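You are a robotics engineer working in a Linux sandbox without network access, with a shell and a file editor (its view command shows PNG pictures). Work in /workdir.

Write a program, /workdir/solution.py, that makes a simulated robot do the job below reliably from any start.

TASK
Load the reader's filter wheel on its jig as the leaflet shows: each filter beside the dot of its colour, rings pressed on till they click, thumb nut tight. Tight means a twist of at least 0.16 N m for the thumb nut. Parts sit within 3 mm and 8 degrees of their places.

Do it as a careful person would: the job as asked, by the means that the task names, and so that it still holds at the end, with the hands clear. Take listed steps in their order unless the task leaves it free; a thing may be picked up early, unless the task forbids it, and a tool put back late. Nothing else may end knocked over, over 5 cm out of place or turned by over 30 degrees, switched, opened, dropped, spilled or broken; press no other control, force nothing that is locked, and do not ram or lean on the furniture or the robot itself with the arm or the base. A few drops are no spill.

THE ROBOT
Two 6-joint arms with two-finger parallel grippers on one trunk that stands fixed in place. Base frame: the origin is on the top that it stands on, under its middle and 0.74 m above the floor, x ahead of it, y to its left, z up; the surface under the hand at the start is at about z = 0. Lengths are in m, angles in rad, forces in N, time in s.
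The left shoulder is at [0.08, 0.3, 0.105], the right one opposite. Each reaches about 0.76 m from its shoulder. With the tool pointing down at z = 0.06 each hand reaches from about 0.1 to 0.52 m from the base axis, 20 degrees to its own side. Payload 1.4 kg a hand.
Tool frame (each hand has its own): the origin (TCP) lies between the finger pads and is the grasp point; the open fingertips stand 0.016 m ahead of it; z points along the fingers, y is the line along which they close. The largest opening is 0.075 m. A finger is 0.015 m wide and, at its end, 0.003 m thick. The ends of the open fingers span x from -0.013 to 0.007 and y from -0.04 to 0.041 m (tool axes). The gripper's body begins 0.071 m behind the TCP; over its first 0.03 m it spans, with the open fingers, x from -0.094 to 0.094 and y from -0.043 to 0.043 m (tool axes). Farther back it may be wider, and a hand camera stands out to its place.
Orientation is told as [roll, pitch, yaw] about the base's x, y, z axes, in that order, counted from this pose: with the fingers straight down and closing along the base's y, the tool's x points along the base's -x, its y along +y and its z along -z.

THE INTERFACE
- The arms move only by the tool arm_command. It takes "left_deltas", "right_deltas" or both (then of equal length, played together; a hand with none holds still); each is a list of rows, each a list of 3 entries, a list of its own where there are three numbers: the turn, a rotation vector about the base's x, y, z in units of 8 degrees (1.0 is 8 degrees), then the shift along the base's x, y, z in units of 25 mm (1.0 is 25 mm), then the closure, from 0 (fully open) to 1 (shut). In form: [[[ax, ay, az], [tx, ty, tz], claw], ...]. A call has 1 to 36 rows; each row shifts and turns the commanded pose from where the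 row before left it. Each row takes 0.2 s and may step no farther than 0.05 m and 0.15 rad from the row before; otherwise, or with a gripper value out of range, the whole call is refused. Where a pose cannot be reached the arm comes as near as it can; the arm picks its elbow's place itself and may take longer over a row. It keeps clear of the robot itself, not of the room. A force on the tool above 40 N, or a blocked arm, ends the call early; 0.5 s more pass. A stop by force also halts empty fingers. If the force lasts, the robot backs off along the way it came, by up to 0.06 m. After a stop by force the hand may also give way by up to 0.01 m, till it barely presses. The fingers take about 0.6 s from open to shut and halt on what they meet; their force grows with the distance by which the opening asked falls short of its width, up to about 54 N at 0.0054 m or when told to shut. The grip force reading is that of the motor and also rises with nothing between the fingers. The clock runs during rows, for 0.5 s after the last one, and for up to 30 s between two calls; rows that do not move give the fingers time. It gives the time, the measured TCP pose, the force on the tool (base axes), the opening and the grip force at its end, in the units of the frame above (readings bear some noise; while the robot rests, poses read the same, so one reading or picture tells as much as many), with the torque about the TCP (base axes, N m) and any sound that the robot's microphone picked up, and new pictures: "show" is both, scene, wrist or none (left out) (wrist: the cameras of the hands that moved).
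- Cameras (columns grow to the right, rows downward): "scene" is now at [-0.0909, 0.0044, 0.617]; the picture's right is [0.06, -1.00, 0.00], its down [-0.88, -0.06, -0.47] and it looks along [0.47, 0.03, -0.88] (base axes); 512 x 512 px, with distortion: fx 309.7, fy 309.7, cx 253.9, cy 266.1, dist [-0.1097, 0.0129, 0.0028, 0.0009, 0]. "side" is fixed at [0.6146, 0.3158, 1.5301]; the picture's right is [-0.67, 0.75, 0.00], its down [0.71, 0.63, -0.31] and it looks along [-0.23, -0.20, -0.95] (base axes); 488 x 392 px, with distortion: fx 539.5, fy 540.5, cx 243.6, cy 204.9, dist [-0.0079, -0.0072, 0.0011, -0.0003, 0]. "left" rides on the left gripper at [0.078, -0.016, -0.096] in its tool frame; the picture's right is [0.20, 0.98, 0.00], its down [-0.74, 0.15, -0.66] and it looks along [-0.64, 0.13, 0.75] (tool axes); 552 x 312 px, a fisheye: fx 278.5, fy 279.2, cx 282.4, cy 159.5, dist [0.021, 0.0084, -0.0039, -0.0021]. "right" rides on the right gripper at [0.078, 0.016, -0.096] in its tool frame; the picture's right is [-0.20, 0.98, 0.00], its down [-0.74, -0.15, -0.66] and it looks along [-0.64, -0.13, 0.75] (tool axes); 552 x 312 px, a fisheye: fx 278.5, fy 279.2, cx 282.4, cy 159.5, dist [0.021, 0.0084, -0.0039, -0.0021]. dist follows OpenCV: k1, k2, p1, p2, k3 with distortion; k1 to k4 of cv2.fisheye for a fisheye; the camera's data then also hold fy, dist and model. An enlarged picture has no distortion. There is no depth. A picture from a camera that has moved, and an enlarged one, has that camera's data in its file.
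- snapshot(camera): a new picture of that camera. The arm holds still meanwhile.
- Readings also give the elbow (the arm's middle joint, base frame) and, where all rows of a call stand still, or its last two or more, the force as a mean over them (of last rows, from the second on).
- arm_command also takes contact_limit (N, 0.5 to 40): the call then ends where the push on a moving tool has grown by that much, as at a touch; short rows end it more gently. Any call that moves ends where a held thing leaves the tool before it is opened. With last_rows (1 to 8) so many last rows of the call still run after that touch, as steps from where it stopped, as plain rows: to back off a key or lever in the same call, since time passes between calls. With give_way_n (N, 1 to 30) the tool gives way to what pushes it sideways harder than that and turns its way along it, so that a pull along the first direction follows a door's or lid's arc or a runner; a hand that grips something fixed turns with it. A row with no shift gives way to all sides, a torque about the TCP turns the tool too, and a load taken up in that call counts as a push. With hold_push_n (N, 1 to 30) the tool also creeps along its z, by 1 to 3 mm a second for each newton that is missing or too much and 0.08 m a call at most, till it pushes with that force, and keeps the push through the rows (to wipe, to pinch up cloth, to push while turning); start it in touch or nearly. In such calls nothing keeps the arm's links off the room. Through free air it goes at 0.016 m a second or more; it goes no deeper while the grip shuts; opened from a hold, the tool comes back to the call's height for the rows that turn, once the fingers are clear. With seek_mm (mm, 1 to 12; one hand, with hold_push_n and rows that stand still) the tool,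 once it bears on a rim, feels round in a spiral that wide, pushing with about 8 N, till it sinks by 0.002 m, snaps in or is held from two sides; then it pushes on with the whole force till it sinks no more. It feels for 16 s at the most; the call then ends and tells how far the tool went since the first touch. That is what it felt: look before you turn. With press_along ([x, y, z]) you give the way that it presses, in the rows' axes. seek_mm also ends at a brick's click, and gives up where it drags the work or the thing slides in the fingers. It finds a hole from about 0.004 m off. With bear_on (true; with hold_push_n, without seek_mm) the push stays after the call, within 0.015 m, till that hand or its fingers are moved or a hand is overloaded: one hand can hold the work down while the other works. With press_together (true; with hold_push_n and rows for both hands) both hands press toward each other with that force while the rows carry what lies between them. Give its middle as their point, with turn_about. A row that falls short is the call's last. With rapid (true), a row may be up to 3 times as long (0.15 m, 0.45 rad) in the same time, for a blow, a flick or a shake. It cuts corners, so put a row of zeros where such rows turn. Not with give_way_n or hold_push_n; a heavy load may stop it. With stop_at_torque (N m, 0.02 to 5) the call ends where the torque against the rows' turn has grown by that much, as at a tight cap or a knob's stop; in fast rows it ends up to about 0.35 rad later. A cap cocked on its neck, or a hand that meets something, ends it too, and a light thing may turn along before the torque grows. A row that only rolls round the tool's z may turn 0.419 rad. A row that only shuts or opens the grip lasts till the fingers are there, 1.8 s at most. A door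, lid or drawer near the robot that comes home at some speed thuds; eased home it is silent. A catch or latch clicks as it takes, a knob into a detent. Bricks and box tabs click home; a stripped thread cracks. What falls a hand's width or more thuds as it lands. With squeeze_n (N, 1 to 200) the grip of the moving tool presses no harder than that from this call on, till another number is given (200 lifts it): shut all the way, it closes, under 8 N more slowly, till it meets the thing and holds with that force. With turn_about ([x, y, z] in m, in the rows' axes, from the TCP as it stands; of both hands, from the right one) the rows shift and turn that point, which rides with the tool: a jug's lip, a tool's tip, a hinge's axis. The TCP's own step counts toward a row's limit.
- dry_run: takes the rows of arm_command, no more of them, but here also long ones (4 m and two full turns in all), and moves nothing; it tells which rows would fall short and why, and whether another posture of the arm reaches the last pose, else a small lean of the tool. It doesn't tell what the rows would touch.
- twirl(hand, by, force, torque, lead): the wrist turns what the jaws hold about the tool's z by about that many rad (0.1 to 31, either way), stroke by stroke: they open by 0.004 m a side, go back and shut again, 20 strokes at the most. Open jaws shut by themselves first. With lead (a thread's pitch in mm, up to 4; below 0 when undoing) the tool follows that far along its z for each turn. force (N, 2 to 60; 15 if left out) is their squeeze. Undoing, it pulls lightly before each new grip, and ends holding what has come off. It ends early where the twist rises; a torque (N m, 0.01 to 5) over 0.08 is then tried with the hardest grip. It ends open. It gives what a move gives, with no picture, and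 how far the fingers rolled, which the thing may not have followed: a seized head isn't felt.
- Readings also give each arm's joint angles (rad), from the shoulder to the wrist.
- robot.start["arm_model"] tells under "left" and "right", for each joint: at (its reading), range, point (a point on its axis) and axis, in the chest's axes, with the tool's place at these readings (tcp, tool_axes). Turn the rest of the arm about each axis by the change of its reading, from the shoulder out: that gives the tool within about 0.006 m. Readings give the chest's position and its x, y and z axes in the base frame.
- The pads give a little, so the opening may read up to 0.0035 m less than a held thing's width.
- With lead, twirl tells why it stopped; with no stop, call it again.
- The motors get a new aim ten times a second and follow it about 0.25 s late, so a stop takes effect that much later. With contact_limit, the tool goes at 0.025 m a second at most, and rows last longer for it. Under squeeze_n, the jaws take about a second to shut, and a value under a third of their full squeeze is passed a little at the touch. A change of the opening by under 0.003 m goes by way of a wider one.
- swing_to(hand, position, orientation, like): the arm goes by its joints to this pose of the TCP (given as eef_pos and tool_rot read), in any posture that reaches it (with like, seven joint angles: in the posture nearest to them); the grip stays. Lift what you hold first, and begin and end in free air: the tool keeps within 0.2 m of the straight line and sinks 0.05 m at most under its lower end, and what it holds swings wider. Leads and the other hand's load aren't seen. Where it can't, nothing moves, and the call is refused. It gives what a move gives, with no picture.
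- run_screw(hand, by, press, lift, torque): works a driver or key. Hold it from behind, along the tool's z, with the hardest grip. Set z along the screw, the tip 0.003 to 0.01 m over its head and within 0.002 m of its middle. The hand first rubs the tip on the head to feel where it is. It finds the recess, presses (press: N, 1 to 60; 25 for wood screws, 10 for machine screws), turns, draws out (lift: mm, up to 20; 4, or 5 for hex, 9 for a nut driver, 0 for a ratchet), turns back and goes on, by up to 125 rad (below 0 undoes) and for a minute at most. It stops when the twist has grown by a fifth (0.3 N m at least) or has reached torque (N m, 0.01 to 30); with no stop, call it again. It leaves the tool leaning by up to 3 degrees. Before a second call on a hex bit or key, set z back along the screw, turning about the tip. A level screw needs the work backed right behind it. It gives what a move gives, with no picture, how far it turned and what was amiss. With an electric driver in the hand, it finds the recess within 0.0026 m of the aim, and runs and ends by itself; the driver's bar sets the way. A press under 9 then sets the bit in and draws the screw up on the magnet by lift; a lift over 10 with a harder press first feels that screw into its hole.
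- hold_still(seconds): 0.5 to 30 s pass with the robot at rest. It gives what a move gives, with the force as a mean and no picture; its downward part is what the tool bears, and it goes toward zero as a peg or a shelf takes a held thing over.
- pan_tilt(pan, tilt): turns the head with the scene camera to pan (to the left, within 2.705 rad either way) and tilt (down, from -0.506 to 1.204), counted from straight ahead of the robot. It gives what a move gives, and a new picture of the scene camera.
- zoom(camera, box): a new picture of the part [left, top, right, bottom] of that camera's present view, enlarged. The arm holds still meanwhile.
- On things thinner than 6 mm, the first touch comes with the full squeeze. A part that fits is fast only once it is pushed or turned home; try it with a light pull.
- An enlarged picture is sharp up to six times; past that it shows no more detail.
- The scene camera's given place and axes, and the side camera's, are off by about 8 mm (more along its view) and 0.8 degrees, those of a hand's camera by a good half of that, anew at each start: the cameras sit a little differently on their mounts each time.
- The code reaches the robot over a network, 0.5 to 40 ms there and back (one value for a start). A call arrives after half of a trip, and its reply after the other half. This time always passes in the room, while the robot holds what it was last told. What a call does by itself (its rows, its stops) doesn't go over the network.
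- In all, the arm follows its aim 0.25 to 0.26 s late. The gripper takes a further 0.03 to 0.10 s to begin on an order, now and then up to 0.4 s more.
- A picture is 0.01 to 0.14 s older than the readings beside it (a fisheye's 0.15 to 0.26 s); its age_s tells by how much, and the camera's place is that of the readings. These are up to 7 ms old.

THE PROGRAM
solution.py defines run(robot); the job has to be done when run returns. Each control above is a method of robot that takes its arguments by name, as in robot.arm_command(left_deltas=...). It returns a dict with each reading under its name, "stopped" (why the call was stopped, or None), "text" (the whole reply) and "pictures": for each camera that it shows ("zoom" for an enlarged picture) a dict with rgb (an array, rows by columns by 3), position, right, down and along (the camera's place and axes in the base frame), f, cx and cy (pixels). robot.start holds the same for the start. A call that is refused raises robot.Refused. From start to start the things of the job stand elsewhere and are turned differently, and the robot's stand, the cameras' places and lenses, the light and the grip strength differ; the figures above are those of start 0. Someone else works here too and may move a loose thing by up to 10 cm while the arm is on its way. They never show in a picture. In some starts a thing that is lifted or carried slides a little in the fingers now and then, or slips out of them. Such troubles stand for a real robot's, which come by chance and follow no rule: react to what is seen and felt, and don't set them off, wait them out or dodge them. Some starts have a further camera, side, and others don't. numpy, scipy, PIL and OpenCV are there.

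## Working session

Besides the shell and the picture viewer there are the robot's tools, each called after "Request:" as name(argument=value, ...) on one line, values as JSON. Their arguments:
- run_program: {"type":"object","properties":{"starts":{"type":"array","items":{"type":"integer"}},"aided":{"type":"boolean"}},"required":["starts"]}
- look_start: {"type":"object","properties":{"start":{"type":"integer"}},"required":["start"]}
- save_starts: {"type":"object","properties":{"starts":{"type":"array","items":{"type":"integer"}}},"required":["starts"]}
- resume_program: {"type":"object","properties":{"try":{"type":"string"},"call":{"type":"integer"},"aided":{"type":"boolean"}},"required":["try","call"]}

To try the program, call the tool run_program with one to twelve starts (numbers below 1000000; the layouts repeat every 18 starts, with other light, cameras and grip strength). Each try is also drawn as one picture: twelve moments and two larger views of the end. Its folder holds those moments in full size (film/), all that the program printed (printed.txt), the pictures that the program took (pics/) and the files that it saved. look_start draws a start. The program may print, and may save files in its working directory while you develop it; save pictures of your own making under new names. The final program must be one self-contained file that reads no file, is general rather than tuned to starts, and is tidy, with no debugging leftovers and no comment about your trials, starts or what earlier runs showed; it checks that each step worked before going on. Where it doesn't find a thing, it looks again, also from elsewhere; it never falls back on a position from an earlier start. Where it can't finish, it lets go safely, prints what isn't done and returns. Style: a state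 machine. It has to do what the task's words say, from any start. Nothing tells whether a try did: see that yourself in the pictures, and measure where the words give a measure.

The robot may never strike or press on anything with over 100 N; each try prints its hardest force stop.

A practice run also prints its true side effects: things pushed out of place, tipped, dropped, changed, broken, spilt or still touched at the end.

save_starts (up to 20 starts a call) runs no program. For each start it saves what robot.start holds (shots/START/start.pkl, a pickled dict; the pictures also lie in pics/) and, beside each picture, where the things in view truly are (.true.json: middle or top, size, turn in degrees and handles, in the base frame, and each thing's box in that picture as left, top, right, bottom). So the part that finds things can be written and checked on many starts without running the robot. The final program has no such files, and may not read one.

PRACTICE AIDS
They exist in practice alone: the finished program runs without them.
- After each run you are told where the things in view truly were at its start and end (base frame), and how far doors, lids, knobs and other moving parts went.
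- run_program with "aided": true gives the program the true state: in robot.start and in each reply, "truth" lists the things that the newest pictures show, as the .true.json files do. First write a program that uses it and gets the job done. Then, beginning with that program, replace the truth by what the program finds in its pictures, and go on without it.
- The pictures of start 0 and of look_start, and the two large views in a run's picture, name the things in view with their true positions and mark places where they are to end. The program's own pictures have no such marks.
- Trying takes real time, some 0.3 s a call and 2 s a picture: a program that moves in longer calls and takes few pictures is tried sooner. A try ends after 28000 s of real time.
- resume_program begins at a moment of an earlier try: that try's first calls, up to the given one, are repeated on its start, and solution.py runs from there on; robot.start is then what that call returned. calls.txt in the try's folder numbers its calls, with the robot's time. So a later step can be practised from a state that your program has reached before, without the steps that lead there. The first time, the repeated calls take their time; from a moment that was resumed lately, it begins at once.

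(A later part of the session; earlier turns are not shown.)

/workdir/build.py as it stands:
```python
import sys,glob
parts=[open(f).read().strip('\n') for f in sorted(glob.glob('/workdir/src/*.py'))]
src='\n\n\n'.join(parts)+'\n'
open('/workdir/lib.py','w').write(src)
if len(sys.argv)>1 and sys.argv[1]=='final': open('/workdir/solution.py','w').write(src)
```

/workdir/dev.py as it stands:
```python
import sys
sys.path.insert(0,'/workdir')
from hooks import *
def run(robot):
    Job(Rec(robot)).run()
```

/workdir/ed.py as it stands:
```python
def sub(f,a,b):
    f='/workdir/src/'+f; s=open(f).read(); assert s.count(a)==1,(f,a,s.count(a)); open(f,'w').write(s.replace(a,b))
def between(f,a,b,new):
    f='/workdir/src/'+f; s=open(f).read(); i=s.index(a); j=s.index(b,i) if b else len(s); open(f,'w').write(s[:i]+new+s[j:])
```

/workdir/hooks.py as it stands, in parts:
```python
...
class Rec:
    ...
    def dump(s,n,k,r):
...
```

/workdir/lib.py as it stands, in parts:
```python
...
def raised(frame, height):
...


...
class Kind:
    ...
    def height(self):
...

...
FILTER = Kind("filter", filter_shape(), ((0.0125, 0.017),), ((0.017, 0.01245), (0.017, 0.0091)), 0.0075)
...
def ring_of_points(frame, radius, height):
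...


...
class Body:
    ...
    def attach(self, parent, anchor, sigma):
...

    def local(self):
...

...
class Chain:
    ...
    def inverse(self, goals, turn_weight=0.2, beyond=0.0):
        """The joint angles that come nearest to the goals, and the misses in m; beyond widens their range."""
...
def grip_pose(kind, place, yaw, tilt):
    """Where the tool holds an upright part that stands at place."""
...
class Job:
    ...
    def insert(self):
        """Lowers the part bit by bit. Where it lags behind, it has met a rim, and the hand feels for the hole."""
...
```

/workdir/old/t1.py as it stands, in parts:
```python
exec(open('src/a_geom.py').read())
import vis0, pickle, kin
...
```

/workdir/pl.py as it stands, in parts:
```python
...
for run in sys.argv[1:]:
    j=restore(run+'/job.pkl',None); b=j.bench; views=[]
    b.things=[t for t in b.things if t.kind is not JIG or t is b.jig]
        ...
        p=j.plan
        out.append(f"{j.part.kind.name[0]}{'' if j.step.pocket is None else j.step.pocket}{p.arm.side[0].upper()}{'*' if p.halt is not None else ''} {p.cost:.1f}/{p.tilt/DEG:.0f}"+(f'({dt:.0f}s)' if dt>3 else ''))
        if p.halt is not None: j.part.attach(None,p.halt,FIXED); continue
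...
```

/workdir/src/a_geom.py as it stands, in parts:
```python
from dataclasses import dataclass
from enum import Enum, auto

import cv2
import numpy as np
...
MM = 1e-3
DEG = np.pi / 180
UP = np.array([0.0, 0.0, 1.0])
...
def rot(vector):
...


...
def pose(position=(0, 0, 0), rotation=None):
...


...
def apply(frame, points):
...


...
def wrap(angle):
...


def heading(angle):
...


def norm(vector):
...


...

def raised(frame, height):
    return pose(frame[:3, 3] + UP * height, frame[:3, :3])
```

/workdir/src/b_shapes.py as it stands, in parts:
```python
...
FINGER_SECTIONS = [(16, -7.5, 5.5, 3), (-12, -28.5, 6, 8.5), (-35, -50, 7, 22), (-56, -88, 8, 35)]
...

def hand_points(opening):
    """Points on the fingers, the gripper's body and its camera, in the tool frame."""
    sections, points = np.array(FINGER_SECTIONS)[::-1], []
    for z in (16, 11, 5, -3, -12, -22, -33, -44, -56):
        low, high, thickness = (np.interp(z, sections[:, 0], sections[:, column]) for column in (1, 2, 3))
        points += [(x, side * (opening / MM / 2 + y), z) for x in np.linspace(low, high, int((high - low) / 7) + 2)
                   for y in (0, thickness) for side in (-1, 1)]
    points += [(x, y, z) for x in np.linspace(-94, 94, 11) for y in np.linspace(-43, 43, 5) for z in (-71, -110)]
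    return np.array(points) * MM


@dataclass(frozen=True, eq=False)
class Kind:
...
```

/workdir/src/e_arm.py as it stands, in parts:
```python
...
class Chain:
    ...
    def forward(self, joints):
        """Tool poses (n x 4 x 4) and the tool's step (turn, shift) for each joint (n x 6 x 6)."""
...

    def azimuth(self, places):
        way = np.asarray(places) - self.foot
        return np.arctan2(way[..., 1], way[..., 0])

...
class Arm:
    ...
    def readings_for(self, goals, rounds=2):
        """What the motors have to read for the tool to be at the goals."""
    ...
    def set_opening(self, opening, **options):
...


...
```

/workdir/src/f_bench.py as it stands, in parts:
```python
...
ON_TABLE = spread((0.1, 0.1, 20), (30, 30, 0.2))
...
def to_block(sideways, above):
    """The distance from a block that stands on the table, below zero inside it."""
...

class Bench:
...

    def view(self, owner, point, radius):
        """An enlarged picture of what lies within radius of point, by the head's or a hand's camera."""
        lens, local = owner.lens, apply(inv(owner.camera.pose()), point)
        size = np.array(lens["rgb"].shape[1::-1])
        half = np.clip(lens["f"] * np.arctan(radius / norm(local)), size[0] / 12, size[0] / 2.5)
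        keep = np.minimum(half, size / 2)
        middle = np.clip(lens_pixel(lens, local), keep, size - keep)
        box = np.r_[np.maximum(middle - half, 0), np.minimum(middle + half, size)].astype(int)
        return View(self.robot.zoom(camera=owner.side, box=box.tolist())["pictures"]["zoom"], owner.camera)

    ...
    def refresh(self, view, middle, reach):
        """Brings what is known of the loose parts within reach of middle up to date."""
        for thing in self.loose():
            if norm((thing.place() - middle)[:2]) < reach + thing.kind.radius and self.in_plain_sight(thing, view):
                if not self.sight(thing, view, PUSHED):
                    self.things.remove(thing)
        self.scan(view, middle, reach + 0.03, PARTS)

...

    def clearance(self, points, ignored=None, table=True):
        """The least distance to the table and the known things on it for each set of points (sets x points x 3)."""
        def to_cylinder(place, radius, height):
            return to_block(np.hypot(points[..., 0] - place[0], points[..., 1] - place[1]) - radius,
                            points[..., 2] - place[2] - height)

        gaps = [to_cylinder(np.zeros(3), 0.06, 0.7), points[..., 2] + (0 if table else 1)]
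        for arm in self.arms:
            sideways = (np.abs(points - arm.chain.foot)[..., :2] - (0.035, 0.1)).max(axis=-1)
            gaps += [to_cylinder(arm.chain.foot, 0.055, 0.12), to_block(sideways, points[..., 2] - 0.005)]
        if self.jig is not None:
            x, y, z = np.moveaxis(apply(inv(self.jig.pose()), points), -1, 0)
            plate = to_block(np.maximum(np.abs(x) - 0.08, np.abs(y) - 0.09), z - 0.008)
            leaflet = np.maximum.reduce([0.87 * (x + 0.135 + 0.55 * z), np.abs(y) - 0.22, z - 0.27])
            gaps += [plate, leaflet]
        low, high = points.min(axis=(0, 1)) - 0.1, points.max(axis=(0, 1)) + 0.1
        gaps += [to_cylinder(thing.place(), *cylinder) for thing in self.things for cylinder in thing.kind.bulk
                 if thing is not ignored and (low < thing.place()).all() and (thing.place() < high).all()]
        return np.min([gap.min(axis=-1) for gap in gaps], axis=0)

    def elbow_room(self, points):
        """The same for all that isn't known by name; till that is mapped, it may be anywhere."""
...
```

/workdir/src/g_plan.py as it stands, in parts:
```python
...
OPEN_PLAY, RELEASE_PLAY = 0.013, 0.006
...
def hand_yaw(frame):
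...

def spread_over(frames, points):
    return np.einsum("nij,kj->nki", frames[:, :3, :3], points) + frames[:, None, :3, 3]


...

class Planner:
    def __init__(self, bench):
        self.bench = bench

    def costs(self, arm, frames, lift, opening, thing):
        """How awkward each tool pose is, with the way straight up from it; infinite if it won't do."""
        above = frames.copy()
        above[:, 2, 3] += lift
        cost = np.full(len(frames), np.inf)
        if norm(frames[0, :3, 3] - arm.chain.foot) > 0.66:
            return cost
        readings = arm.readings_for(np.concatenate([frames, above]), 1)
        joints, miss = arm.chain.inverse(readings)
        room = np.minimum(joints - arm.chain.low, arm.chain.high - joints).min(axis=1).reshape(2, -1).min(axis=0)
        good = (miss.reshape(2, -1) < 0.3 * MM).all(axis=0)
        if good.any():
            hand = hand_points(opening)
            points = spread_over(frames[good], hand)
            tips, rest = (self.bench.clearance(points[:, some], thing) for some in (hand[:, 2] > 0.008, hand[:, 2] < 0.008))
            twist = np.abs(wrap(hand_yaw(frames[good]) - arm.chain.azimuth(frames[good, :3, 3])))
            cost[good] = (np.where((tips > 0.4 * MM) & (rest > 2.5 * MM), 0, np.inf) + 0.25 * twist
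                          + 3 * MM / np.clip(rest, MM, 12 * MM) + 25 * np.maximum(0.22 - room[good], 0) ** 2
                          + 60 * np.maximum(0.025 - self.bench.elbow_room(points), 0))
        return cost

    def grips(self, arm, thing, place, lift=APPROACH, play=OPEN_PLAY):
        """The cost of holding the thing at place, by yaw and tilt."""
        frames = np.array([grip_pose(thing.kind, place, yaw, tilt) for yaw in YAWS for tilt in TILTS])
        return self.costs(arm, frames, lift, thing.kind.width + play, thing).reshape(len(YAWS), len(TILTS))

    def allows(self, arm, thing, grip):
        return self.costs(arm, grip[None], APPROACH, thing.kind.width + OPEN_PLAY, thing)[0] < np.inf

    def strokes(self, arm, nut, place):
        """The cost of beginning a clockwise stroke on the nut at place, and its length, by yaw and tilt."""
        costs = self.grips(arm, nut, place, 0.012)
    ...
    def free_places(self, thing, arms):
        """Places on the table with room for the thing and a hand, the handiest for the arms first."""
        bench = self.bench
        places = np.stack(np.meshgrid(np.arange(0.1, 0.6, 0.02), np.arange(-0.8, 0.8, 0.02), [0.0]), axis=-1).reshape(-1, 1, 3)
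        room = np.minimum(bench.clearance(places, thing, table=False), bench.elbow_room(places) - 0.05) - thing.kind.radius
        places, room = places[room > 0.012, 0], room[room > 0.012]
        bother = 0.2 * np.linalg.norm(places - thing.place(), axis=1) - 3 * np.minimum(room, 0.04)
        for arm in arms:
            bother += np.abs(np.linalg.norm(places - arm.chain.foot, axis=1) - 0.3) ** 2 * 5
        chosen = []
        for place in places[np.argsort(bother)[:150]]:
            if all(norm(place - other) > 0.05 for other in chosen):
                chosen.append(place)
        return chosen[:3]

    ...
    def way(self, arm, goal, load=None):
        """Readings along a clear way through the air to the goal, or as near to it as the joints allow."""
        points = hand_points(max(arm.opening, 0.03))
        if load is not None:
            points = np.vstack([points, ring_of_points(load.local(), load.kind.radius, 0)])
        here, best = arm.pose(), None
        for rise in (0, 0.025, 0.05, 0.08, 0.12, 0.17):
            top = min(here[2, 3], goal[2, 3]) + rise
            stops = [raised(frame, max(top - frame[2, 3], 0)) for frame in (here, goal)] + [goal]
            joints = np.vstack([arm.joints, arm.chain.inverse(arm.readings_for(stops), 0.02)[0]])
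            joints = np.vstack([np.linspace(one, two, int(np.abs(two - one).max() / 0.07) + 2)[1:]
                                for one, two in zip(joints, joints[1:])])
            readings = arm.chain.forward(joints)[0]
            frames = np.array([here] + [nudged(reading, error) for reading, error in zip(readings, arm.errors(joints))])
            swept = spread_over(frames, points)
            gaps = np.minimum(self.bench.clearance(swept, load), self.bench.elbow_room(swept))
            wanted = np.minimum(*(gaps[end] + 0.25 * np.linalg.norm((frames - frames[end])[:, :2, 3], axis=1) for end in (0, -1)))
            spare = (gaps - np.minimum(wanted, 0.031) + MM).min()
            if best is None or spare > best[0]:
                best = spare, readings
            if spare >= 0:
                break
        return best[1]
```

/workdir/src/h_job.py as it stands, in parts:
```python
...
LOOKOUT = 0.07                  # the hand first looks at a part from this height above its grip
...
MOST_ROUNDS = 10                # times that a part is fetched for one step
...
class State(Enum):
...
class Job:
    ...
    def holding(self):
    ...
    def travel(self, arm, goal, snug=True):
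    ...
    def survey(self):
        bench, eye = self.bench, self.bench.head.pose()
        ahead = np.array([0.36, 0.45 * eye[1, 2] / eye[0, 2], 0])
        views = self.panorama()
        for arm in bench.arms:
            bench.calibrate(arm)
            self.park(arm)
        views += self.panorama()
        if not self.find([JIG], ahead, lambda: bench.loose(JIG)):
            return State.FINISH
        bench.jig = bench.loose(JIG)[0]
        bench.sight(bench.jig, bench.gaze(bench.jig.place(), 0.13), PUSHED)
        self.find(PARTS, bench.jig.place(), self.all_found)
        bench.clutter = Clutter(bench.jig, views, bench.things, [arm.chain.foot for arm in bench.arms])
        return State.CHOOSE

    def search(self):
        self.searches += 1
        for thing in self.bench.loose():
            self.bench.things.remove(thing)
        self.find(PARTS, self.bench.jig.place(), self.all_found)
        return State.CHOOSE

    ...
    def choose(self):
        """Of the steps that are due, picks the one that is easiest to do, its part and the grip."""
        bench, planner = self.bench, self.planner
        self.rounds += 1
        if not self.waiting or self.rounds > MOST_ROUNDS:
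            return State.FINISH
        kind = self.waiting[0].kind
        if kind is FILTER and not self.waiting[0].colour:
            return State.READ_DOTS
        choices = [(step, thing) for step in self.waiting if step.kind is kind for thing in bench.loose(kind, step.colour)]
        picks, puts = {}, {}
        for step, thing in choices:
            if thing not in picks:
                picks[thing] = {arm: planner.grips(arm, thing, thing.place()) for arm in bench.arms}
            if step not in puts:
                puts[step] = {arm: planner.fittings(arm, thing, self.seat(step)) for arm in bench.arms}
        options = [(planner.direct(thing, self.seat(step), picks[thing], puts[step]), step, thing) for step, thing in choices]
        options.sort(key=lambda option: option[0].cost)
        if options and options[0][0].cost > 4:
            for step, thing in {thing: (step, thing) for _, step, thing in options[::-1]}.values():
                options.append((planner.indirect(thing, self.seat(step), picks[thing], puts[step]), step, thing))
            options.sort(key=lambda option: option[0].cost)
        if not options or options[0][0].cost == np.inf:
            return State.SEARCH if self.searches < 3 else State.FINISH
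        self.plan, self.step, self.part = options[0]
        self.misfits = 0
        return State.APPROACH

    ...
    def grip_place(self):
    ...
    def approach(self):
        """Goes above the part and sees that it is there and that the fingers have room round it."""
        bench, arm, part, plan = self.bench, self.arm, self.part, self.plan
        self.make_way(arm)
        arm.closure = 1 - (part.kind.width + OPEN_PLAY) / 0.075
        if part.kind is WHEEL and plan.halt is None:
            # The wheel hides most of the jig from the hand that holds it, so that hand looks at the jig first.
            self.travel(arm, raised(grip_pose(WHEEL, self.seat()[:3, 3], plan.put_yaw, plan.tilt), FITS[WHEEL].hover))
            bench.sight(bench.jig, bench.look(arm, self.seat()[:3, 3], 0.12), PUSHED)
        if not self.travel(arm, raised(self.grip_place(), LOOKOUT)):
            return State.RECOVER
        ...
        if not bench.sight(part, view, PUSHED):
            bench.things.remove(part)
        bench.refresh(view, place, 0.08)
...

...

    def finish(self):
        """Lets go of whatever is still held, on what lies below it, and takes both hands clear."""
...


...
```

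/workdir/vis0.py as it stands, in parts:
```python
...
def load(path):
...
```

```bash
cd /workdir && python3 - <<'E'
from ed import *
between('b_shapes.py','def hand_points(opening):','@dataclass(frozen=True, eq=False)','''def hand_points(opening, side):
    """Points on the fingers, the gripper's body, the wrist and the camera on its stalk, in the tool frame."""
    sections, points = np.array(FINGER_SECTIONS)[::-1], []
    for z in (16, 11, 5, -3, -12, -22, -33, -44, -56):
        low, high, thickness = (np.interp(z, sections[:, 0], sections[:, column]) for column in (1, 2, 3))
        points += [(x, sign * (opening / MM / 2 + y), z) for x in np.linspace(low, high, int((high - low) / 7) + 2)
                   for y in (0, thickness) for sign in (-1, 1)]
    points += [(x, y, z) for x in np.linspace(-94, 6, 6) for y in np.linspace(-43, 43, 5) for z in (-71, -100)]
    points += [(-44, 0, z) + 34 * heading(angle * DEG) for angle in range(0, 360, 45) for z in (-140, -180)]
    camera = np.array([88, -18 if side == "left" else 18, -108])
    points += [camera + 19 * np.array(way) / norm(way) for way in product((-1, 0, 1), repeat=3) if any(way)]
    return np.vstack([points, np.linspace((-10, 0, -125), camera, 6)]) * MM


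''')
sub('a_geom.py','from enum import Enum, auto\n','from enum import Enum, auto\nfrom itertools import product\n')
E
python3 build.py; cat > tmp/fit.py <<'E'
import sys; sys.path.insert(0,'/workdir')
from hooks import *
import re
from scipy.optimize import least_squares
out,chains=pickle.load(open('/workdir/runs/029_start17/map.pkl','rb'))
c=chains['right']; print(c.points,c.axes,c.rest/DEG,c.foot)
data=[]
def link(c,j,k):
    F=np.eye(4)
    for i in range(k):
        R=rot(c.axes[i]*(j[i]-c.rest[i])); F=F@pose(c.points[i]-R@c.points[i],R)
    return F
for side,yaw,tilt,dz,frames,s in out:
    c=chains[side]
    if not s or 'body' not in s: continue
    bad=[int(x) for x in re.findall(r'\d+',s.split('(')[0])]; k=bad[0]-1
    if k<5: continue
    f=frames[k].copy(); f[:3,3]=(frames[k][:3,3]+frames[k-1][:3,3])/2
    j,miss=c.inverse(f[None],beyond=.3)
    if miss[0]>1e-3: continue
    j=j[0]; P=apply(f,hand_points(0.04,side))
    sh=apply(link(c,j,1),c.points[1]); el=apply(link(c,j,2),c.points[2])
    data.append((side,yaw,tilt,dz,P,c.foot,sh,el,j,f))
print(len(data))
def seg(P,a,b):
    t=np.clip((P-a)@(b-a)/((b-a)@(b-a)),0,1); return np.linalg.norm(P-a-t[:,None]*(b-a),axis=1)
H=hand_points(0.04,'right')
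res=[]
for side,yaw,tilt,dz,P,foot,sh,el,j,f in data:
    d1=seg(P,foot,sh); d2=seg(P,sh,el); d=np.minimum(d1,d2); i=d.argmin()
    res.append((d[i]*1e3,d2[i]<d1[i],i>=len(H)-32,yaw*(1 if side=='right' else -1),tilt,dz*1e3,(f[0,3]-foot[0])*1e3,*(P[i]-foot)*1e3))
res=np.array(res)
for arm in (0,1):
  for cam in (0,1):
    r=res[(res[:,1]==arm)&(res[:,2]==cam)]
    if len(r): print('upper' if arm else 'base','camera' if cam else 'body',len(r),np.percentile(r[:,0],[0,10,50,90,100]))
np.set_printoptions(precision=0)
print(res[np.argsort(-res[:,0])][:12]); print(res[np.argsort(res[:,0])][:12])
pickle.dump(data,open('/workdir/tmp/selfdata.pkl','wb'))
E
python3 tmp/fit.py
```

```text
[[ 0.06 -0.3   0.06]
 [ 0.08 -0.3   0.1 ]
 [ 0.19 -0.3   0.34]
 [ 0.44 -0.3   0.37]
 [ 0.48 -0.3   0.3 ]
 [ 0.44 -0.3   0.26]] [[ 0.  0.  1.]
 [-0.  1.  0.]
 [-0.  1.  0.]
 [-0.  1.  0.]
 [-1. -0. -0.]
 [ 0.  0. -1.]] [ 0.25 24.87 72.89 81.95 89.81  0.24] [ 0.06 -0.3   0.  ]
388
base body 228 [30.69 35.02 42.21 47.34 50.35]
base camera 3 [39.82 40.24 41.92 44.49 45.13]
upper body 16 [35.51 36.65 39.54 43.06 44.77]
upper camera 141 [24.56 28.69 34.77 42.95 47.8 ]
[[ 50.   0.   0. -46. -11. 100.  91.  68.  11. 112.]
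 [ 49.   0.   0. -41. -14.  70.  88.  66.  18. 101.]
 [ 49.   0.   0. -39. -11.  70.  87.  66. -18. 101.]
 [ 49.   0.   0. -48. -27.  70.  89.  64.  10.  85.]
 [ 49.   0.   0. -39.  -5.   0.  86.  49.  40.  82.]
 [ 49.   0.   0. -49. -28.  70.  89.  64.   9.  85.]
 [ 49.   0.   0. -25.  14.  50.  91.  66.  -9. 117.]
 [ 49.   0.   0. -51. -28.  70.  89.  64. -11.  90.]
 [ 49.   0.   0. -53. -31.  70.  89.  64.  10.  90.]
 [ 49.   0.   0. -56.  -2. 100.  90.  67.   7. 110.]
 [ 48.   0.   0. -50. -26.  70.  89.  65.  14.  95.]
 [ 48.   0.   0. -48. -22.  70.  88.  65.  14.  94.]]
[[ 25.   1.   1.  32. -28.  50.  86.  36.   6. 209.]
 [ 25.   1.   1.  18.  -4.  70.  98.   1.   2. 200.]
 [ 26.   1.   1.  24. -11.  70.  91.   7.   5. 210.]
 [ 26.   1.   1.  20. -13.  50. 104.  23.  -2. 193.]
 [ 27.   1.   1.  20. -30.  28.  95.  49.   4. 187.]
 [ 28.   1.   1.  -7. -26.  28.  86.  40. -12. 185.]
 [ 28.   1.   1.  27.  -6.  70.  94.   3.  14. 204.]
 [ 28.   1.   1. -21. -26.  28.  66.  27. -18. 197.]
 [ 28.   1.   1. -11. -10.  50.  83.   5. -22. 189.]
 [ 28.   1.   1. -20. -28.  28.  66.  32. -16. 198.]
 [ 28.   1.   1.  16.  -0. 100.  77. -25. -11. 221.]
 [ 28.   1.   1.  -3. -23.  28.  94.  40.  10. 183.]]
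```

```bash
cd /workdir && cat > tmp/q.py <<'E'
import sys; sys.path.insert(0,'/workdir')
from hooks import *
import re
out,chains=pickle.load(open('/workdir/runs/029_start17/map.pkl','rb'))
c=chains['right']
def link(c,j,k):
    F=np.eye(4)
    for i in range(k):
        R=rot(c.axes[i]*(j[i]-c.rest[i])); F=F@pose(c.points[i]-R@c.points[i],R)
    return F
def seg(P,a,b):
    t=np.clip((P-a)@(b-a)/((b-a)@(b-a)),0,1); return np.linalg.norm(P-a-t[:,None]*(b-a),axis=1).min()
tilts=(-38,-32,-26,-20,-14,-8)
for r in (0.07,0.08,0.09):
  print('r',r,tilts)
  for yaw in (-70,-60,-50,-40,-30,-20,-10):
    row=[]
    for t in tilts:
        o=[]
        for dz in (0,.028):
            f=raised(grip_pose(FILTER,c.foot+(r,0,0),yaw*DEG,t*DEG),dz); j,miss=c.inverse(f[None]); j=j[0]
            P=apply(f,hand_points(0.038,'right')); sh=apply(link(c,j,1),c.points[1]); el=apply(link(c,j,2),c.points[2])
            o.append('%2d/%2d%s'%(seg(P,c.foot,sh)*1e3,seg(P,sh,el)*1e3,' ' if miss[0]<3e-4 else 'x'))
        row.append(''.join(o))
    print('%4d'%yaw,' | '.join(row))
print(j/DEG)
E
python3 tmp/q.py
```

```text
r 0.07 (-38, -32, -26, -20, -14, -8)
 -70 40/49 35/37  | 36/43 31/31  | 31/36 26/26  | 24/31 20/21  | 18/24 15/15  | 11/18 10/10 
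 -60 44/52 40/45  | 44/51 38/40  | 39/45 34/34  | 34/38 29/29  | 28/32 23/23  | 21/24 18/18 
 -50 45/48 40/51  | 45/47 40/47  | 45/48 40/43  | 42/47 37/37  | 37/40 32/32  | 31/32 27/27 
 -40 47/44 42/46  | 47/42 42/46  | 47/41 42/45  | 48/41 43/45  | 45/43 40/41  | 40/40 35/35 
 -30 50/39 45/41  | 50/37 45/40  | 50/34 45/39  | 51/32 45/38  | 51/32 46/37  | 46/35 42/38 
 -20 53/34 48/35  | 54/30 48/33  | 53/27 49/31  | 48/24 49/30  | 44/22 50/28  | 42/23 45/26 
 -10 57/29 52/30  | 57/24 52/26  | 50/19 52/23  | 43/16 53/20  | 38/12 53/18  | 35/11 49/16 
r 0.08 (-38, -32, -26, -20, -14, -8)
 -70 48/54 43/43  | 43/47 38/38  | 37/41 33/33  | 31/35 27/27  | 24/30 21/21  | 18/26 16/16 
 -60 54/60 49/52  | 52/57 47/47  | 47/50 41/41  | 40/43 36/36  | 34/37 31/31  | 27/32 24/24 
 -50 55/56 50/58  | 55/55 50/55  | 55/55 49/50  | 50/52 45/45  | 44/46 39/39  | 37/40 34/34 
 -40 57/51 52/53  | 57/50 52/53  | 57/48 52/52  | 57/47 52/52  | 53/48 48/48  | 47/47 42/42 
 -30 59/46 54/47  | 60/43 54/46  | 60/41 55/45  | 57/38 55/44  | 53/37 55/42  | 51/38 51/42 
 -20 63/41 58/42  | 63/36 58/39  | 58/33 58/37  | 50/30 58/34  | 45/26 59/33  | 42/25 55/31 
 -10 66/36 61/36  | 64/30 61/33  | 54/25 62/29  | 45/20 62/25  | 38/17 62/22  | 34/12 59/20 
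r 0.09 (-38, -32, -26, -20, -14, -8)
 -70 56/60 51/51  | 50/53 46/46  | 44/47 40/40  | 38/41 35/35  | 32/36 29/29  | 27/32 24/24 
 -60 63/67 59/60  | 60/63 55/55  | 54/56 49/49  | 48/50 44/44  | 41/44 38/38  | 35/38 32/32 
 -50 64/64 60/65  | 64/63 60/63  | 63/62 58/58  | 57/59 53/53  | 51/52 47/47  | 44/46 41/41 
 -40 66/58 61/59  | 66/57 61/59  | 67/55 62/59  | 66/54 61/58  | 60/53 56/56  | 54/55 50/50 
 -30 69/53 64/53  | 69/50 64/52  | 68/48 64/51  | 61/45 65/50  | 56/42 63/48  | 53/42 59/47 
 -20 72/48 67/48  | 73/43 67/45  | 64/39 68/43  | 54/35 68/40  | 47/32 68/38  | 42/29 64/36 
 -10 76/43 71/43  | 71/38 71/39  | 60/32 71/35  | 49/25 72/30  | 40/21 65/26  | 33/17 58/23 
[ -4.28 -21.52 140.08  69.4   89.2    5.67]
```

```bash
cd /workdir && cat > tmp/q.py <<'E'
import pickle,re,numpy as np
out,chains=pickle.load(open('/workdir/runs/029_start17/map.pkl','rb'))
rs=[0.24,0.22,0.2,0.19,0.18]+list(np.arange(0.172,0.05,-0.004)); R=[]
for side,yaw,tilt,dz,frames,s in out:
    y=yaw*(1 if side=='right' else -1)
    if -62<y<-20 and tilt<-16 and dz<.03:
        k=int(re.findall(r'\d+',s)[0])-2 if s else -1
        R.append((round(y),round(tilt),round(dz*1e3),round(rs[k]*1e3),'b' if 'body' in s else 'j' if s else ''))
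print(sorted(R))
E
python3 tmp/q.py
```

```text
[(-61, -34, 0, 64, 'b'), (-60, -23, 0, 76, 'b'), (-59, -23, 0, 76, 'b'), (-59, -20, 28, 88, 'b'), (-58, -23, 0, 76, 'b'), (-58, -22, 0, 76, 'b'), (-58, -22, 28, 84, 'b'), (-57, -32, 0, 64, 'b'), (-57, -19, 28, 88, 'b'), (-57, -19, 28, 88, 'b'), (-56, -35, 28, 72, 'b'), (-56, -23, 0, 72, 'b'), (-56, -23, 0, 72, 'b'), (-55, -28, 28, 76, 'b'), (-54, -31, 0, 60, 'b'), (-54, -19, 0, 76, 'b'), (-54, -17, 28, 88, 'b'), (-52, -34, 28, 68, 'b'), (-52, -28, 28, 76, 'b'), (-50, -30, 0, 60, 'b'), (-50, -22, 28, 80, 'b'), (-50, -21, 0, 72, 'b'), (-50, -16, 28, 84, 'b'), (-48, -26, 28, 72, 'b'), (-45, -32, 0, 56, 'b'), (-45, -24, 0, 60, 'b'), (-45, -16, 28, 84, 'b'), (-44, -35, 28, 64, 'b'), (-44, -30, 0, 56, 'b'), (-44, -25, 28, 72, 'b'), (-42, -35, 0, 56, 'b'), (-42, -32, 28, 64, 'b'), (-41, -32, 0, 56, 'b'), (-41, -30, 0, 60, 'b'), (-40, -31, 28, 64, 'b'), (-40, -31, 28, 64, 'b'), (-39, -33, 28, 64, 'b'), (-39, -30, 28, 64, 'b'), (-39, -22, 28, 72, 'b'), (-38, -22, 28, 72, 'b'), (-37, -35, 0, 56, 'b'), (-37, -32, 28, 64, 'b'), (-37, -26, 28, 68, 'b'), (-36, -19, 28, 72, 'b'), (-35, -23, 0, 64, 'b'), (-34, -25, 0, 68, 'b'), (-34, -21, 0, 68, 'b'), (-33, -18, 0, 72, 'b'), (-32, -35, 0, 60, 'b'), (-32, -28, 0, 68, 'b'), (-32, -27, 28, 60, 'b'), (-31, -35, 0, 64, 'b'), (-28, -34, 0, 68, 'b'), (-28, -31, 28, 60, 'b'), (-28, -30, 28, 60, 'b'), (-28, -20, 28, 64, 'b'), (-26, -26, 28, 60, 'b'), (-25, -17, 0, 84, 'b'), (-24, -26, 28, 60, 'b'), (-24, -23, 0, 80, 'b'), (-23, -33, 28, 60, 'b'), (-21, -26, 28, 64, 'b'), (-21, -25, 0, 84, 'b'), (-21, -22, 0, 88, 'b'), (-20, -28, 28, 64, 'b')]
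```

```bash
cd /workdir && cat > tmp/q.py <<'E'
import pickle,numpy as np
np.set_printoptions(precision=1,suppress=True)
data=pickle.load(open('/workdir/tmp/selfdata.pkl','rb'))
def seg(P,a,b):
    t=np.clip((P-a)@(b-a)/((b-a)@(b-a)),0,1); return P-a-t[:,None]*(b-a)
for s in (1,1.1,1.2,1.3,1.45):
  for s2 in (1,1.2,1.4):
    D=[]
    for side,yaw,tilt,dz,P,foot,sh,el,j,f in data:
        ax=np.array([-np.sin(j[0]),np.cos(j[0]),0]); d=[]
        for v,k in ((seg(P,foot,sh),s),(seg(P,sh,el),s2)):
            d.append(np.sqrt((v*v).sum(1)+(k*k-1)*(v@ax)**2).min())
        D.append((min(d)*1e3,d[1]<d[0]))
    D=np.array(D); print(s,s2,[np.percentile(D[D[:,1]==a,0],[0,10,50,90,100]) for a in (0,1)])
E
python3 tmp/q.py
```

```text
1 1 [array([30.7, 35. , 42.2, 47.3, 50.3]), array([24.6, 28.8, 35.4, 43.1, 47.8])]
1 1.2 [array([30.7, 35.2, 42.2, 47.7, 50.3]), array([24.7, 29.2, 37.9, 44.2, 53.5])]
1 1.4 [array([30.7, 35.4, 42.5, 47.8, 50.9]), array([24.8, 29.5, 38.5, 44.7, 60.7])]
1.1 1 [array([31.2, 34.9, 40.8, 44.9, 47.2]), array([24.6, 31.3, 40.1, 47.2, 50.3])]
1.1 1.2 [array([31.2, 36. , 43.7, 49.1, 53.3]), array([24.7, 29.4, 38. , 45.2, 53.5])]
1.1 1.4 [array([31.2, 36.1, 44.1, 49.3, 53.3]), array([24.8, 29.8, 38.7, 45.2, 60.7])]
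1.2 1 [array([31.4, 35.1, 40.8, 44.4, 48. ]), array([24.6, 31.4, 40.6, 47.2, 50.3])]
1.2 1.2 [array([31.4, 36.8, 44.7, 50.6, 54.8]), array([24.7, 29.7, 38.6, 46.9, 56.1])]
1.2 1.4 [array([31.4, 37. , 44.9, 50.9, 57.3]), array([24.8, 29.9, 39.4, 47.6, 60.7])]
1.3 1 [array([31.6, 35.2, 40.7, 44.7, 47.1]), array([24.6, 31.7, 40.7, 47.2, 50.3])]
1.3 1.2 [array([31.6, 35.2, 41.6, 46.7, 53.6]), array([24.7, 32.8, 42.7, 50.7, 56.1])]
1.3 1.4 [array([31.6, 37.7, 45.6, 53.2, 61.4]), array([24.8, 30. , 39.5, 47.8, 60.7])]
1.45 1 [array([31.9, 35.5, 41.5, 45.1, 47.1]), array([24.6, 31.7, 40.7, 47.2, 50.3])]
1.45 1.2 [array([31.9, 35.4, 41.7, 46. , 48.8]), array([24.7, 32.9, 43. , 50.8, 56.1])]
1.45 1.4 [array([31.9, 35.6, 43.2, 54. , 60.3]), array([24.8, 33.5, 44.2, 55. , 64.8])]
```

```bash
cd /workdir && python3 - <<'E'
from ed import *
sub('a_geom.py','''def raised(frame, height):
    return pose(frame[:3, 3] + UP * height, frame[:3, :3])
''','''def raised(frame, height):
    return pose(frame[:3, 3] + UP * height, frame[:3, :3])


def backed(tool, height):
    """The tool drawn back along its fingers till it has risen by height."""
    return tool @ pose(UP * height / min(tool[2, 2], -0.7))


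def spread_over(frames, points):
    return np.einsum("nij,kj->nki", frames[:, :3, :3], points) + frames[:, None, :3, 3]
''')
between('g_plan.py','def spread_over','@dataclass\nclass Plan','')
sub('e_arm.py','''    def azimuth(self, places):''','''    def self_room(self, joints, points):
        """For each posture, how near points on the tool come to the line from the foot by the shoulder to the elbow."""
        swept, swing = spread_over(self.forward(joints)[0], points), joints[:, :1] - self.rest[0]
        turn = Rotation.from_rotvec(swing * self.axes[0])
        upper = Rotation.from_rotvec((joints[:, 1:2] - self.rest[1]) * self.axes[1]).apply(self.points[2] - self.points[1])
        shoulder = self.foot + turn.apply(self.points[1] - self.foot)
        gaps = []
        for way in (self.foot - shoulder, turn.apply(upper)):
            offsets, way = swept - shoulder[:, None], way[:, None]
            share = np.clip((offsets * way).sum(-1) / (way * way).sum(-1), 0, 1)
            gaps.append(np.linalg.norm(offsets - share[..., None] * way, axis=-1).min(axis=1))
        return np.minimum(*gaps)

    def azimuth(self, places):''')
sub('f_bench.py','''    def clearance(self, points, ignored=None, table=True):''','''    def clearance(self, points, ignored=(), table=True):''')
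sub('f_bench.py','''            gaps += [to_cylinder(arm.chain.foot, 0.055, 0.12), to_block(sideways, points[..., 2] - 0.005)]''',
'''            gaps += [to_block(sideways, points[..., 2] - 0.005)] + [to_cylinder(arm.chain.foot, 0.07, 0.3)] * (arm not in ignored)''')
sub('f_bench.py','if thing is not ignored and','if thing not in ignored and')
between('g_plan.py','class Planner:','    def grips(','''class Planner:
    def __init__(self, bench):
        self.bench = bench
        self.failed = []            # (arm, tool pose) of the grips that didn't work out

    def costs(self, arm, frames, lift, opening, thing):
        """How awkward each tool pose is, with the way straight up from it; infinite if it won't do."""
        bench, chain, cost = self.bench, arm.chain, np.full(len(frames), np.inf)
        if norm(frames[0, :3, 3] - chain.foot) > 0.66:
            return cost
        joints, miss = chain.inverse(arm.readings_for([*frames, *(raised(frame, lift) for frame in frames)], 1))
        good = (miss.reshape(2, -1) < 0.3 * MM).all(axis=0)
        if not good.any():
            return cost
        frames, joints, hand = frames[good], joints[np.tile(good, 2)], hand_points(opening, arm.side)
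        to_ends = np.minimum(joints - chain.low, chain.high - joints).min(axis=1).reshape(2, -1).min(axis=0)
        to_self = chain.self_room(joints, hand[hand[:, 2] < -0.05]).reshape(2, -1).min(axis=0)
        points = spread_over(frames, hand)
        tips, rest = (bench.clearance(points[:, some], (arm, thing)) for some in (hand[:, 2] > 0.008, hand[:, 2] < 0.008))
        twist = np.abs(wrap(hand_yaw(frames) - chain.azimuth(frames[:, :3, 3])))
        cost[good] = (np.where((tips > 0.4 * MM) & (rest > 2.5 * MM) & (to_self > 0.034), 0, np.inf) + 0.25 * twist
                      + 3 * MM / np.clip(rest, MM, 12 * MM) + 25 * np.maximum(0.22 - to_ends, 0) ** 2
                      + 80 * np.maximum(0.06 - to_self, 0) + 60 * np.maximum(0.025 - bench.elbow_room(points), 0))
        for failed in (frame for other, frame in self.failed if other is arm):
            cost[good] += 1.5 * (np.linalg.norm((frames - failed)[:, :3] * (1, 1, 1, 8), axis=(1, 2)) < 0.3)
        return cost

''')
sub('g_plan.py','bench.clearance(places, thing, table=False)','bench.clearance(places, (thing,), table=False)')
between('g_plan.py','        points = hand_points(max(arm.opening','            joints = np.vstack([arm.joints,','''        points = hand_points(max(arm.opening, 0.03), arm.side)
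        if load is not None:
            points = np.vstack([points, ring_of_points(load.local(), load.kind.radius, 0)])
        here, best = arm.pose(), None
        for rise in (0, 0.025, 0.05, 0.08, 0.12, 0.17):
            top = min(here[2, 3], goal[2, 3]) + rise
            stops = [backed(frame, max(top - frame[2, 3], 0)) for frame in (here, goal)] + [goal]
''')
sub('g_plan.py','''            gaps = np.minimum(self.bench.clearance(swept, load), self.bench.elbow_room(swept))
''','''            gaps = np.minimum.reduce([self.bench.clearance(swept, (arm, load)), self.bench.elbow_room(swept),
                                      2 * (arm.chain.self_room(np.vstack([arm.joints, joints]), points) - 0.04)])
''')
sub('h_job.py','raised(self.grip_place(), LOOKOUT)','backed(self.grip_place(), LOOKOUT)')
between('h_job.py','        self.rounds += 1\n        if not self.holding():\n            arm.set_opening(part.kind.width + OPEN_PLAY)','    def finish','''        self.rounds += 1
        if part.parent is None:
            self.planner.failed.append((arm, self.grip_place()))
        if not self.holding() and not self.step.done:
            bench.forget(part)
            arm.set_opening(part.kind.width + OPEN_PLAY)
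        self.travel(arm, backed(arm.pose(), 0.04), snug=False)
        if self.rounds > MOST_ROUNDS:
            return State.FINISH
        return State.SET_DOWN if self.holding() else State.SEARCH

''')
sub('h_job.py','''            return State.FINISH
        arm, part = self.arm, self.part
        self.rounds += 1''','''            return State.FINISH
        bench, arm, part = self.bench, self.arm, self.part
        self.rounds += 1''')
sub('f_bench.py','''    def view(self, owner, point, radius):''','''    def forget(self, thing):
        thing.attach(None, thing.pose(), ON_TABLE)
        self.things = [other for other in self.things if other is not thing]

    def view(self, owner, point, radius):''')
sub('f_bench.py','self.things.remove(thing)','self.forget(thing)')
sub('h_job.py','self.bench.things.remove(thing)','self.bench.forget(thing)')
sub('h_job.py','bench.things.remove(part)','bench.forget(part)')
sub('../pl.py',"b=j.bench; views=[]","b=j.bench; views=[]; j.planner.failed=[]")
E
python3 build.py && (python3 pl.py runs/025_start{10,3} > tmp/p1.txt 2>&1 & python3 pl.py runs/024_start{17,4} > tmp/p2.txt 2>&1; wait); cat tmp/p1.txt tmp/p2.txt; cp dev.py solution.py
```

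```text
start10 wR 1.2/0 | f0R 0.5/0(11s) | f1R 0.5/0(8s) | f5R 0.6/0(6s) | f4R 1.0/4(4s) | f3R 1.1/4(4s) | f2R 2.2/0 | r0R 0.6/0(9s) | r4R 0.6/4(8s) | r5R 0.6/0(6s) | r2R 0.7/4(5s) | r1R 0.7/0(3s) | r3R 1.8/36 | cL 1.0/20 | nR 0.8/4
_start3 wL 1.1/16 | f0R 0.7/8(10s) | f1R 0.7/8(9s) | f5R 0.8/12(7s) | f2L 0.8/16(5s) | f4R 0.9/16 | f3R 2.7/-26 | r0R 0.7/8(8s) | r5R 0.8/12(6s) | r4R 0.9/16(4s) | r2R 1.0/16(4s) | r1R 1.1/8 | r3R 1.3/20 | cL 0.8/12 | nL 1.3/24
start17 wR 0.7/8 | f3R 0.6/4(13s) | f1R 0.7/0(10s) | f2R 0.8/0(9s) | f0L 1.2/24(7s) | f4R 1.4/32(4s) | f5R 1.8/0 | r0R 0.6/0(10s) | r5R 0.6/0(8s) | r3R 0.6/4(7s) | r1R 0.7/4(5s) | r2R 0.9/0(3s) | r4R 1.0/16 | cL 1.0/20 | nR 1.3/12
_start4 wL 1.2/16 | f0R 0.7/8(11s) | f1R 0.7/8(9s) | f2L 0.8/16(7s) | f4R 1.0/16(5s) | f5R 1.6/-14(3s) | f3R 1.9/36 | r0R 0.7/8(10s) | r5R 0.8/12(8s) | r2L 0.9/16(7s) | r4R 0.9/16(4s) | r1R 0.9/8 | r3R 2.1/36 | cL 0.8/12 | nL 1.4/20
```

```bash
cd /workdir && python3 - <<'E'
from ed import *
sub('g_plan.py','80 * np.maximum(0.06 - to_self, 0)','(np.maximum(0.06 - to_self, 0) / 0.01) ** 2')
sub('h_job.py','options[0][0].cost > 4','options[0][0].cost > 3')
sub('../pl.py',"{p.cost:.1f}/{p.tilt/DEG:.0f}\"","{p.cost:.1f}/{p.tilt/DEG:.0f}\"+(f'<{p.pick_yaw/DEG:.0f},{p.put_yaw/DEG:.0f}>' if p.cost>1.5 else '')")
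E
python3 build.py && (python3 pl.py runs/025_start10 > tmp/p1.txt 2>&1 & python3 pl.py runs/024_start17 > tmp/p2.txt 2>&1; wait); cat tmp/p1.txt tmp/p2.txt
```

```text
start10 wR 1.2/0 | f0R 0.5/0(7s) | f1R 0.5/0(6s) | f5R 0.6/0(5s) | f4R 1.0/4(4s) | f3R 1.1/4(3s) | f2R 2.4/-20<-50,-70> | r0R 0.6/0(9s) | r4R 0.6/4(9s) | r5R 0.6/0(7s) | r2R 0.7/4(5s) | r1R 0.7/0 | r3R 1.8/36<40,70> | cL 1.0/20 | nR 0.8/4
start17 wR 0.7/8 | f3R 0.6/4(11s) | f1R 0.7/0(11s) | f2R 0.8/0(9s) | f0R 1.2/-4(6s) | f4R 1.4/32(3s) | f5R 2.1/-26<-60,130> | r0R 0.6/0(9s) | r5R 0.6/0(6s) | r3R 0.6/4(4s) | r1R 0.7/4(4s) | r2R 0.9/0 | r4R 1.0/16 | cL 1.0/20 | nR 1.3/12(3s)
```

Request:
run_program(starts=[10,17,3,4])

```text
start 10: the program ran to its end; ended at 943 s after 461 calls; force stops 0; side effects: none; picture: runs/030_start10/film.png
truly, at the start (base frame, m): filter wheel middle [0.172, -0.003, 0.013], turned -169.0 degrees; purple filter middle [0.359, -0.415, 0.009], turned 16.0 degrees; blue filter middle [0.14, -0.308, 0.009], turned 13.0 degrees; green filter middle [0.29, -0.531, 0.009], turned -5.0 degrees; yellow filter middle [0.137, -0.52, 0.009], turned -56.0 degrees; orange filter middle [0.178, -0.42, 0.009], turned -16.0 degrees; red filter middle [0.273, -0.308, 0.009], turned -12.0 degrees; dust cover middle [0.406, 0.15, 0.009], turned -73.0 degrees; retaining ring middle [0.34, -0.254, 0.008], turned 102.0 degrees; retaining ring middle [0.262, -0.395, 0.008], turned -121.0 degrees; retaining ring middle [0.417, -0.437, 0.008], turned 153.0 degrees; retaining ring middle [0.356, -0.343, 0.008], turned -114.0 degrees; retaining ring middle [0.422, -0.359, 0.008], turned -75.0 degrees; retaining ring middle [0.525, -0.402, 0.008], turned 129.0 degrees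; thumb nut middle [0.322, -0.023, 0.012], turned -24.0 degrees; wheel leaflet middle [0.572, -0.095, 0.133], turned -94.0 degrees
truly, at the end (base frame, m): filter wheel middle [0.337, -0.13, 0.027], turned -89.0 degrees; purple filter middle [0.337, -0.181, 0.026], turned 57.0 degrees; blue filter middle [0.383, -0.155, 0.026], turned 12.0 degrees; green filter middle [0.381, -0.103, 0.026], turned 26.0 degrees; yellow filter middle [0.335, -0.078, 0.026], turned 74.0 degrees; orange filter middle [0.291, -0.105, 0.026], turned 75.0 degrees; red filter middle [0.292, -0.156, 0.026], turned 29.0 degrees; dust cover middle [0.336, -0.13, 0.049], turned -93.0 degrees; retaining ring middle [0.338, -0.182, 0.03], turned 103.0 degrees; retaining ring middle [0.291, -0.105, 0.03], turned -41.0 degrees; retaining ring middle [0.381, -0.103, 0.03], turned -157.0 degrees; retaining ring middle [0.292, -0.157, 0.03], turned -74.0 degrees; retaining ring middle [0.382, -0.155, 0.03], turned -15.0 degrees; retaining ring middle [0.336, -0.078, 0.03], turned -171.0 degrees; thumb nut middle [0.337, -0.13, 0.069], turned -57.0 degrees; blue sample tube middle [0.218, -0.665, 0.065], turned -90.0 degrees
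The filter wheel is loaded.

start 17: the program ran to its end; ended at 1032 s after 507 calls; force stops 0; side effects: none; picture: runs/030_start17/film.png
truly, at the start (base frame, m): filter wheel middle [0.17, 0.107, 0.013], turned -39.0 degrees; purple filter middle [0.192, -0.328, 0.009], turned -98.0 degrees; blue filter middle [0.231, -0.244, 0.009], turned 20.0 degrees; green filter middle [0.272, -0.373, 0.009], turned 10.0 degrees; yellow filter middle [0.151, -0.519, 0.009], turned -164.0 degrees; orange filter middle [0.146, -0.307, 0.009], turned -27.0 degrees; red filter middle [0.142, -0.201, 0.009], turned -76.0 degrees; dust cover middle [0.386, 0.181, 0.009], turned -117.0 degrees; retaining ring middle [0.23, -0.162, 0.008], turned 137.0 degrees; retaining ring middle [0.344, -0.339, 0.008], turned -74.0 degrees; retaining ring middle [0.439, -0.426, 0.008], turned 10.0 degrees; retaining ring middle [0.418, -0.279, 0.008], turned -25.0 degrees; retaining ring middle [0.347, -0.403, 0.008], turned -70.0 degrees; retaining ring middle [0.509, -0.498, 0.008], turned -155.0 degrees; thumb nut middle [0.409, 0.008, 0.012], turned -85.0 degrees; wheel leaflet middle [0.572, -0.152, 0.133], turned -93.0 degrees
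truly, at the end (base frame, m): filter wheel middle [0.337, -0.13, 0.027], turned -90.0 degrees; purple filter middle [0.337, -0.182, 0.026], turned -27.0 degrees; blue filter middle [0.382, -0.156, 0.026], turned 30.0 degrees; green filter middle [0.382, -0.105, 0.026], turned 59.0 degrees; yellow filter middle [0.337, -0.078, 0.026], turned -54.0 degrees; orange filter middle [0.292, -0.104, 0.026], turned 163.0 degrees; red filter middle [0.292, -0.156, 0.026], turned -65.0 degrees; dust cover middle [0.336, -0.13, 0.049], turned -156.0 degrees; retaining ring middle [0.337, -0.182, 0.03], turned 137.0 degrees; retaining ring middle [0.382, -0.156, 0.03], turned -44.0 degrees; retaining ring middle [0.292, -0.104, 0.03], turned 90.0 degrees; retaining ring middle [0.292, -0.156, 0.03], turned 5.0 degrees; retaining ring middle [0.337, -0.078, 0.03], turned -10.0 degrees; retaining ring middle [0.382, -0.104, 0.03], turned -105.0 degrees; thumb nut middle [0.337, -0.13, 0.069], turned -108.0 degrees; blue sample tube middle [0.218, -0.665, 0.065], turned -90.0 degrees
The filter wheel is loaded.

start 3: the program ran to its end; ended at 1050 s after 518 calls; force stops 0; side effects: none; picture: runs/030_start3/film.png
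truly, at the start (base frame, m): filter wheel middle [0.252, 0.205, 0.013], turned -33.0 degrees; purple filter middle [0.323, -0.201, 0.009], turned 154.0 degrees; blue filter middle [0.228, -0.108, 0.009], turned 132.0 degrees; green filter middle [0.26, -0.38, 0.009], turned 6.0 degrees; yellow filter middle [0.244, -0.175, 0.009], turned -109.0 degrees; orange filter middle [0.294, -0.308, 0.009], turned 163.0 degrees; red filter middle [0.212, -0.029, 0.009], turned 77.0 degrees; dust cover middle [0.395, 0.408, 0.009], turned 85.0 degrees; retaining ring middle [0.365, -0.094, 0.008], turned -33.0 degrees; retaining ring middle [0.407, -0.242, 0.008], turned -99.0 degrees; retaining ring middle [0.418, -0.324, 0.008], turned 98.0 degrees; retaining ring middle [0.471, -0.104, 0.008], turned 67.0 degrees; retaining ring middle [0.504, -0.232, 0.008], turned -152.0 degrees; retaining ring middle [0.556, -0.329, 0.008], turned -119.0 degrees; thumb nut middle [0.481, 0.115, 0.012], turned -66.0 degrees; red sample tube middle [0.268, -0.431, 0.065], turned -90.0 degrees
truly, at the end (base frame, m): filter wheel middle [0.387, 0.02, 0.027], turned -90.0 degrees; purple filter middle [0.387, -0.032, 0.026], turned 173.0 degrees; blue filter middle [0.432, -0.005, 0.026], turned 163.0 degrees; green filter middle [0.432, 0.046, 0.026], turned -144.0 degrees; yellow filter middle [0.386, 0.072, 0.026], turned -69.0 degrees; orange filter middle [0.341, 0.046, 0.026], turned -117.0 degrees; red filter middle [0.341, -0.006, 0.026], turned 68.0 degrees; dust cover middle [0.386, 0.02, 0.049], turned 25.0 degrees; retaining ring middle [0.432, 0.046, 0.03], turned -3.0 degrees; retaining ring middle [0.342, -0.006, 0.03], turned -59.0 degrees; retaining ring middle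 [0.341, 0.046, 0.03], turned 148.0 degrees; retaining ring middle [0.387, -0.032, 0.03], turned 57.0 degrees; retaining ring middle [0.386, 0.072, 0.03], turned -112.0 degrees; retaining ring middle [0.432, -0.006, 0.03], turned -98.0 degrees; thumb nut middle [0.387, 0.02, 0.069], turned -69.0 degrees; blue sample tube middle [0.268, -0.557, 0.065], turned -90.0 degrees
The filter wheel is loaded.

start 4: the program ran to its end; ended at 903 s after 428 calls; force stops 0; side effects: none; picture: runs/030_start4/film.png
truly, at the start (base frame, m): filter wheel middle [0.205, 0.227, 0.013], turned -87.0 degrees; purple filter middle [0.316, -0.233, 0.009], turned 0.0 degrees; blue filter middle [0.181, -0.038, 0.009], turned 160.0 degrees; green filter middle [0.251, -0.368, 0.009], turned -125.0 degrees; yellow filter middle [0.211, -0.279, 0.009], turned -59.0 degrees; orange filter middle [0.106, -0.2, 0.009], turned -95.0 degrees; red filter middle [0.261, -0.151, 0.009], turned -23.0 degrees; dust cover middle [0.424, 0.24, 0.009], turned -96.0 degrees; retaining ring middle [0.33, -0.107, 0.008], turned -116.0 degrees; retaining ring middle [0.414, -0.223, 0.008], turned -174.0 degrees; retaining ring middle [0.36, -0.336, 0.008], turned 59.0 degrees; retaining ring middle [0.459, -0.135, 0.008], turned -22.0 degrees; retaining ring middle [0.601, -0.244, 0.008], turned -149.0 degrees; retaining ring middle [0.485, -0.33, 0.008], turned 16.0 degrees; thumb nut middle [0.487, 0.051, 0.012], turned -88.0 degrees; red sample tube middle [0.268, -0.431, 0.065], turned -90.0 degrees
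truly, at the end (base frame, m): filter wheel middle [0.387, 0.02, 0.027], turned -91.0 degrees; purple filter middle [0.386, -0.032, 0.026], turned 30.0 degrees; blue filter middle [0.424, -0.032, 0.032], turned -171.0 degrees; green filter middle [0.251, -0.368, 0.009], turned -125.0 degrees; yellow filter middle [0.394, 0.055, 0.033], turned 0.0 degrees; orange filter middle [0.106, -0.2, 0.009], turned -95.0 degrees; red filter middle [0.341, -0.006, 0.026], turned -13.0 degrees; dust cover middle [0.424, 0.24, 0.009], turned -96.0 degrees; retaining ring middle [0.33, -0.107, 0.008], turned -116.0 degrees; retaining ring middle [0.414, -0.223, 0.008], turned -174.0 degrees; retaining ring middle [0.36, -0.336, 0.008], turned 59.0 degrees; retaining ring middle [0.459, -0.135, 0.008], turned -22.0 degrees; retaining ring middle [0.601, -0.244, 0.008], turned -149.0 degrees; retaining ring middle [0.485, -0.33, 0.008], turned 16.0 degrees; thumb nut middle [0.487, 0.051, 0.012], turned -88.0 degrees; blue sample tube middle [0.268, -0.557, 0.065], turned -90.0 degrees
Not done: green filter at pocket 4, yellow filter at pocket 5, orange filter at pocket 6, ring at pocket 1, ring at pocket 2, ring at pocket 3, ring at pocket 4, ring at pocket 5, ring at pocket 6, cover, nut
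```

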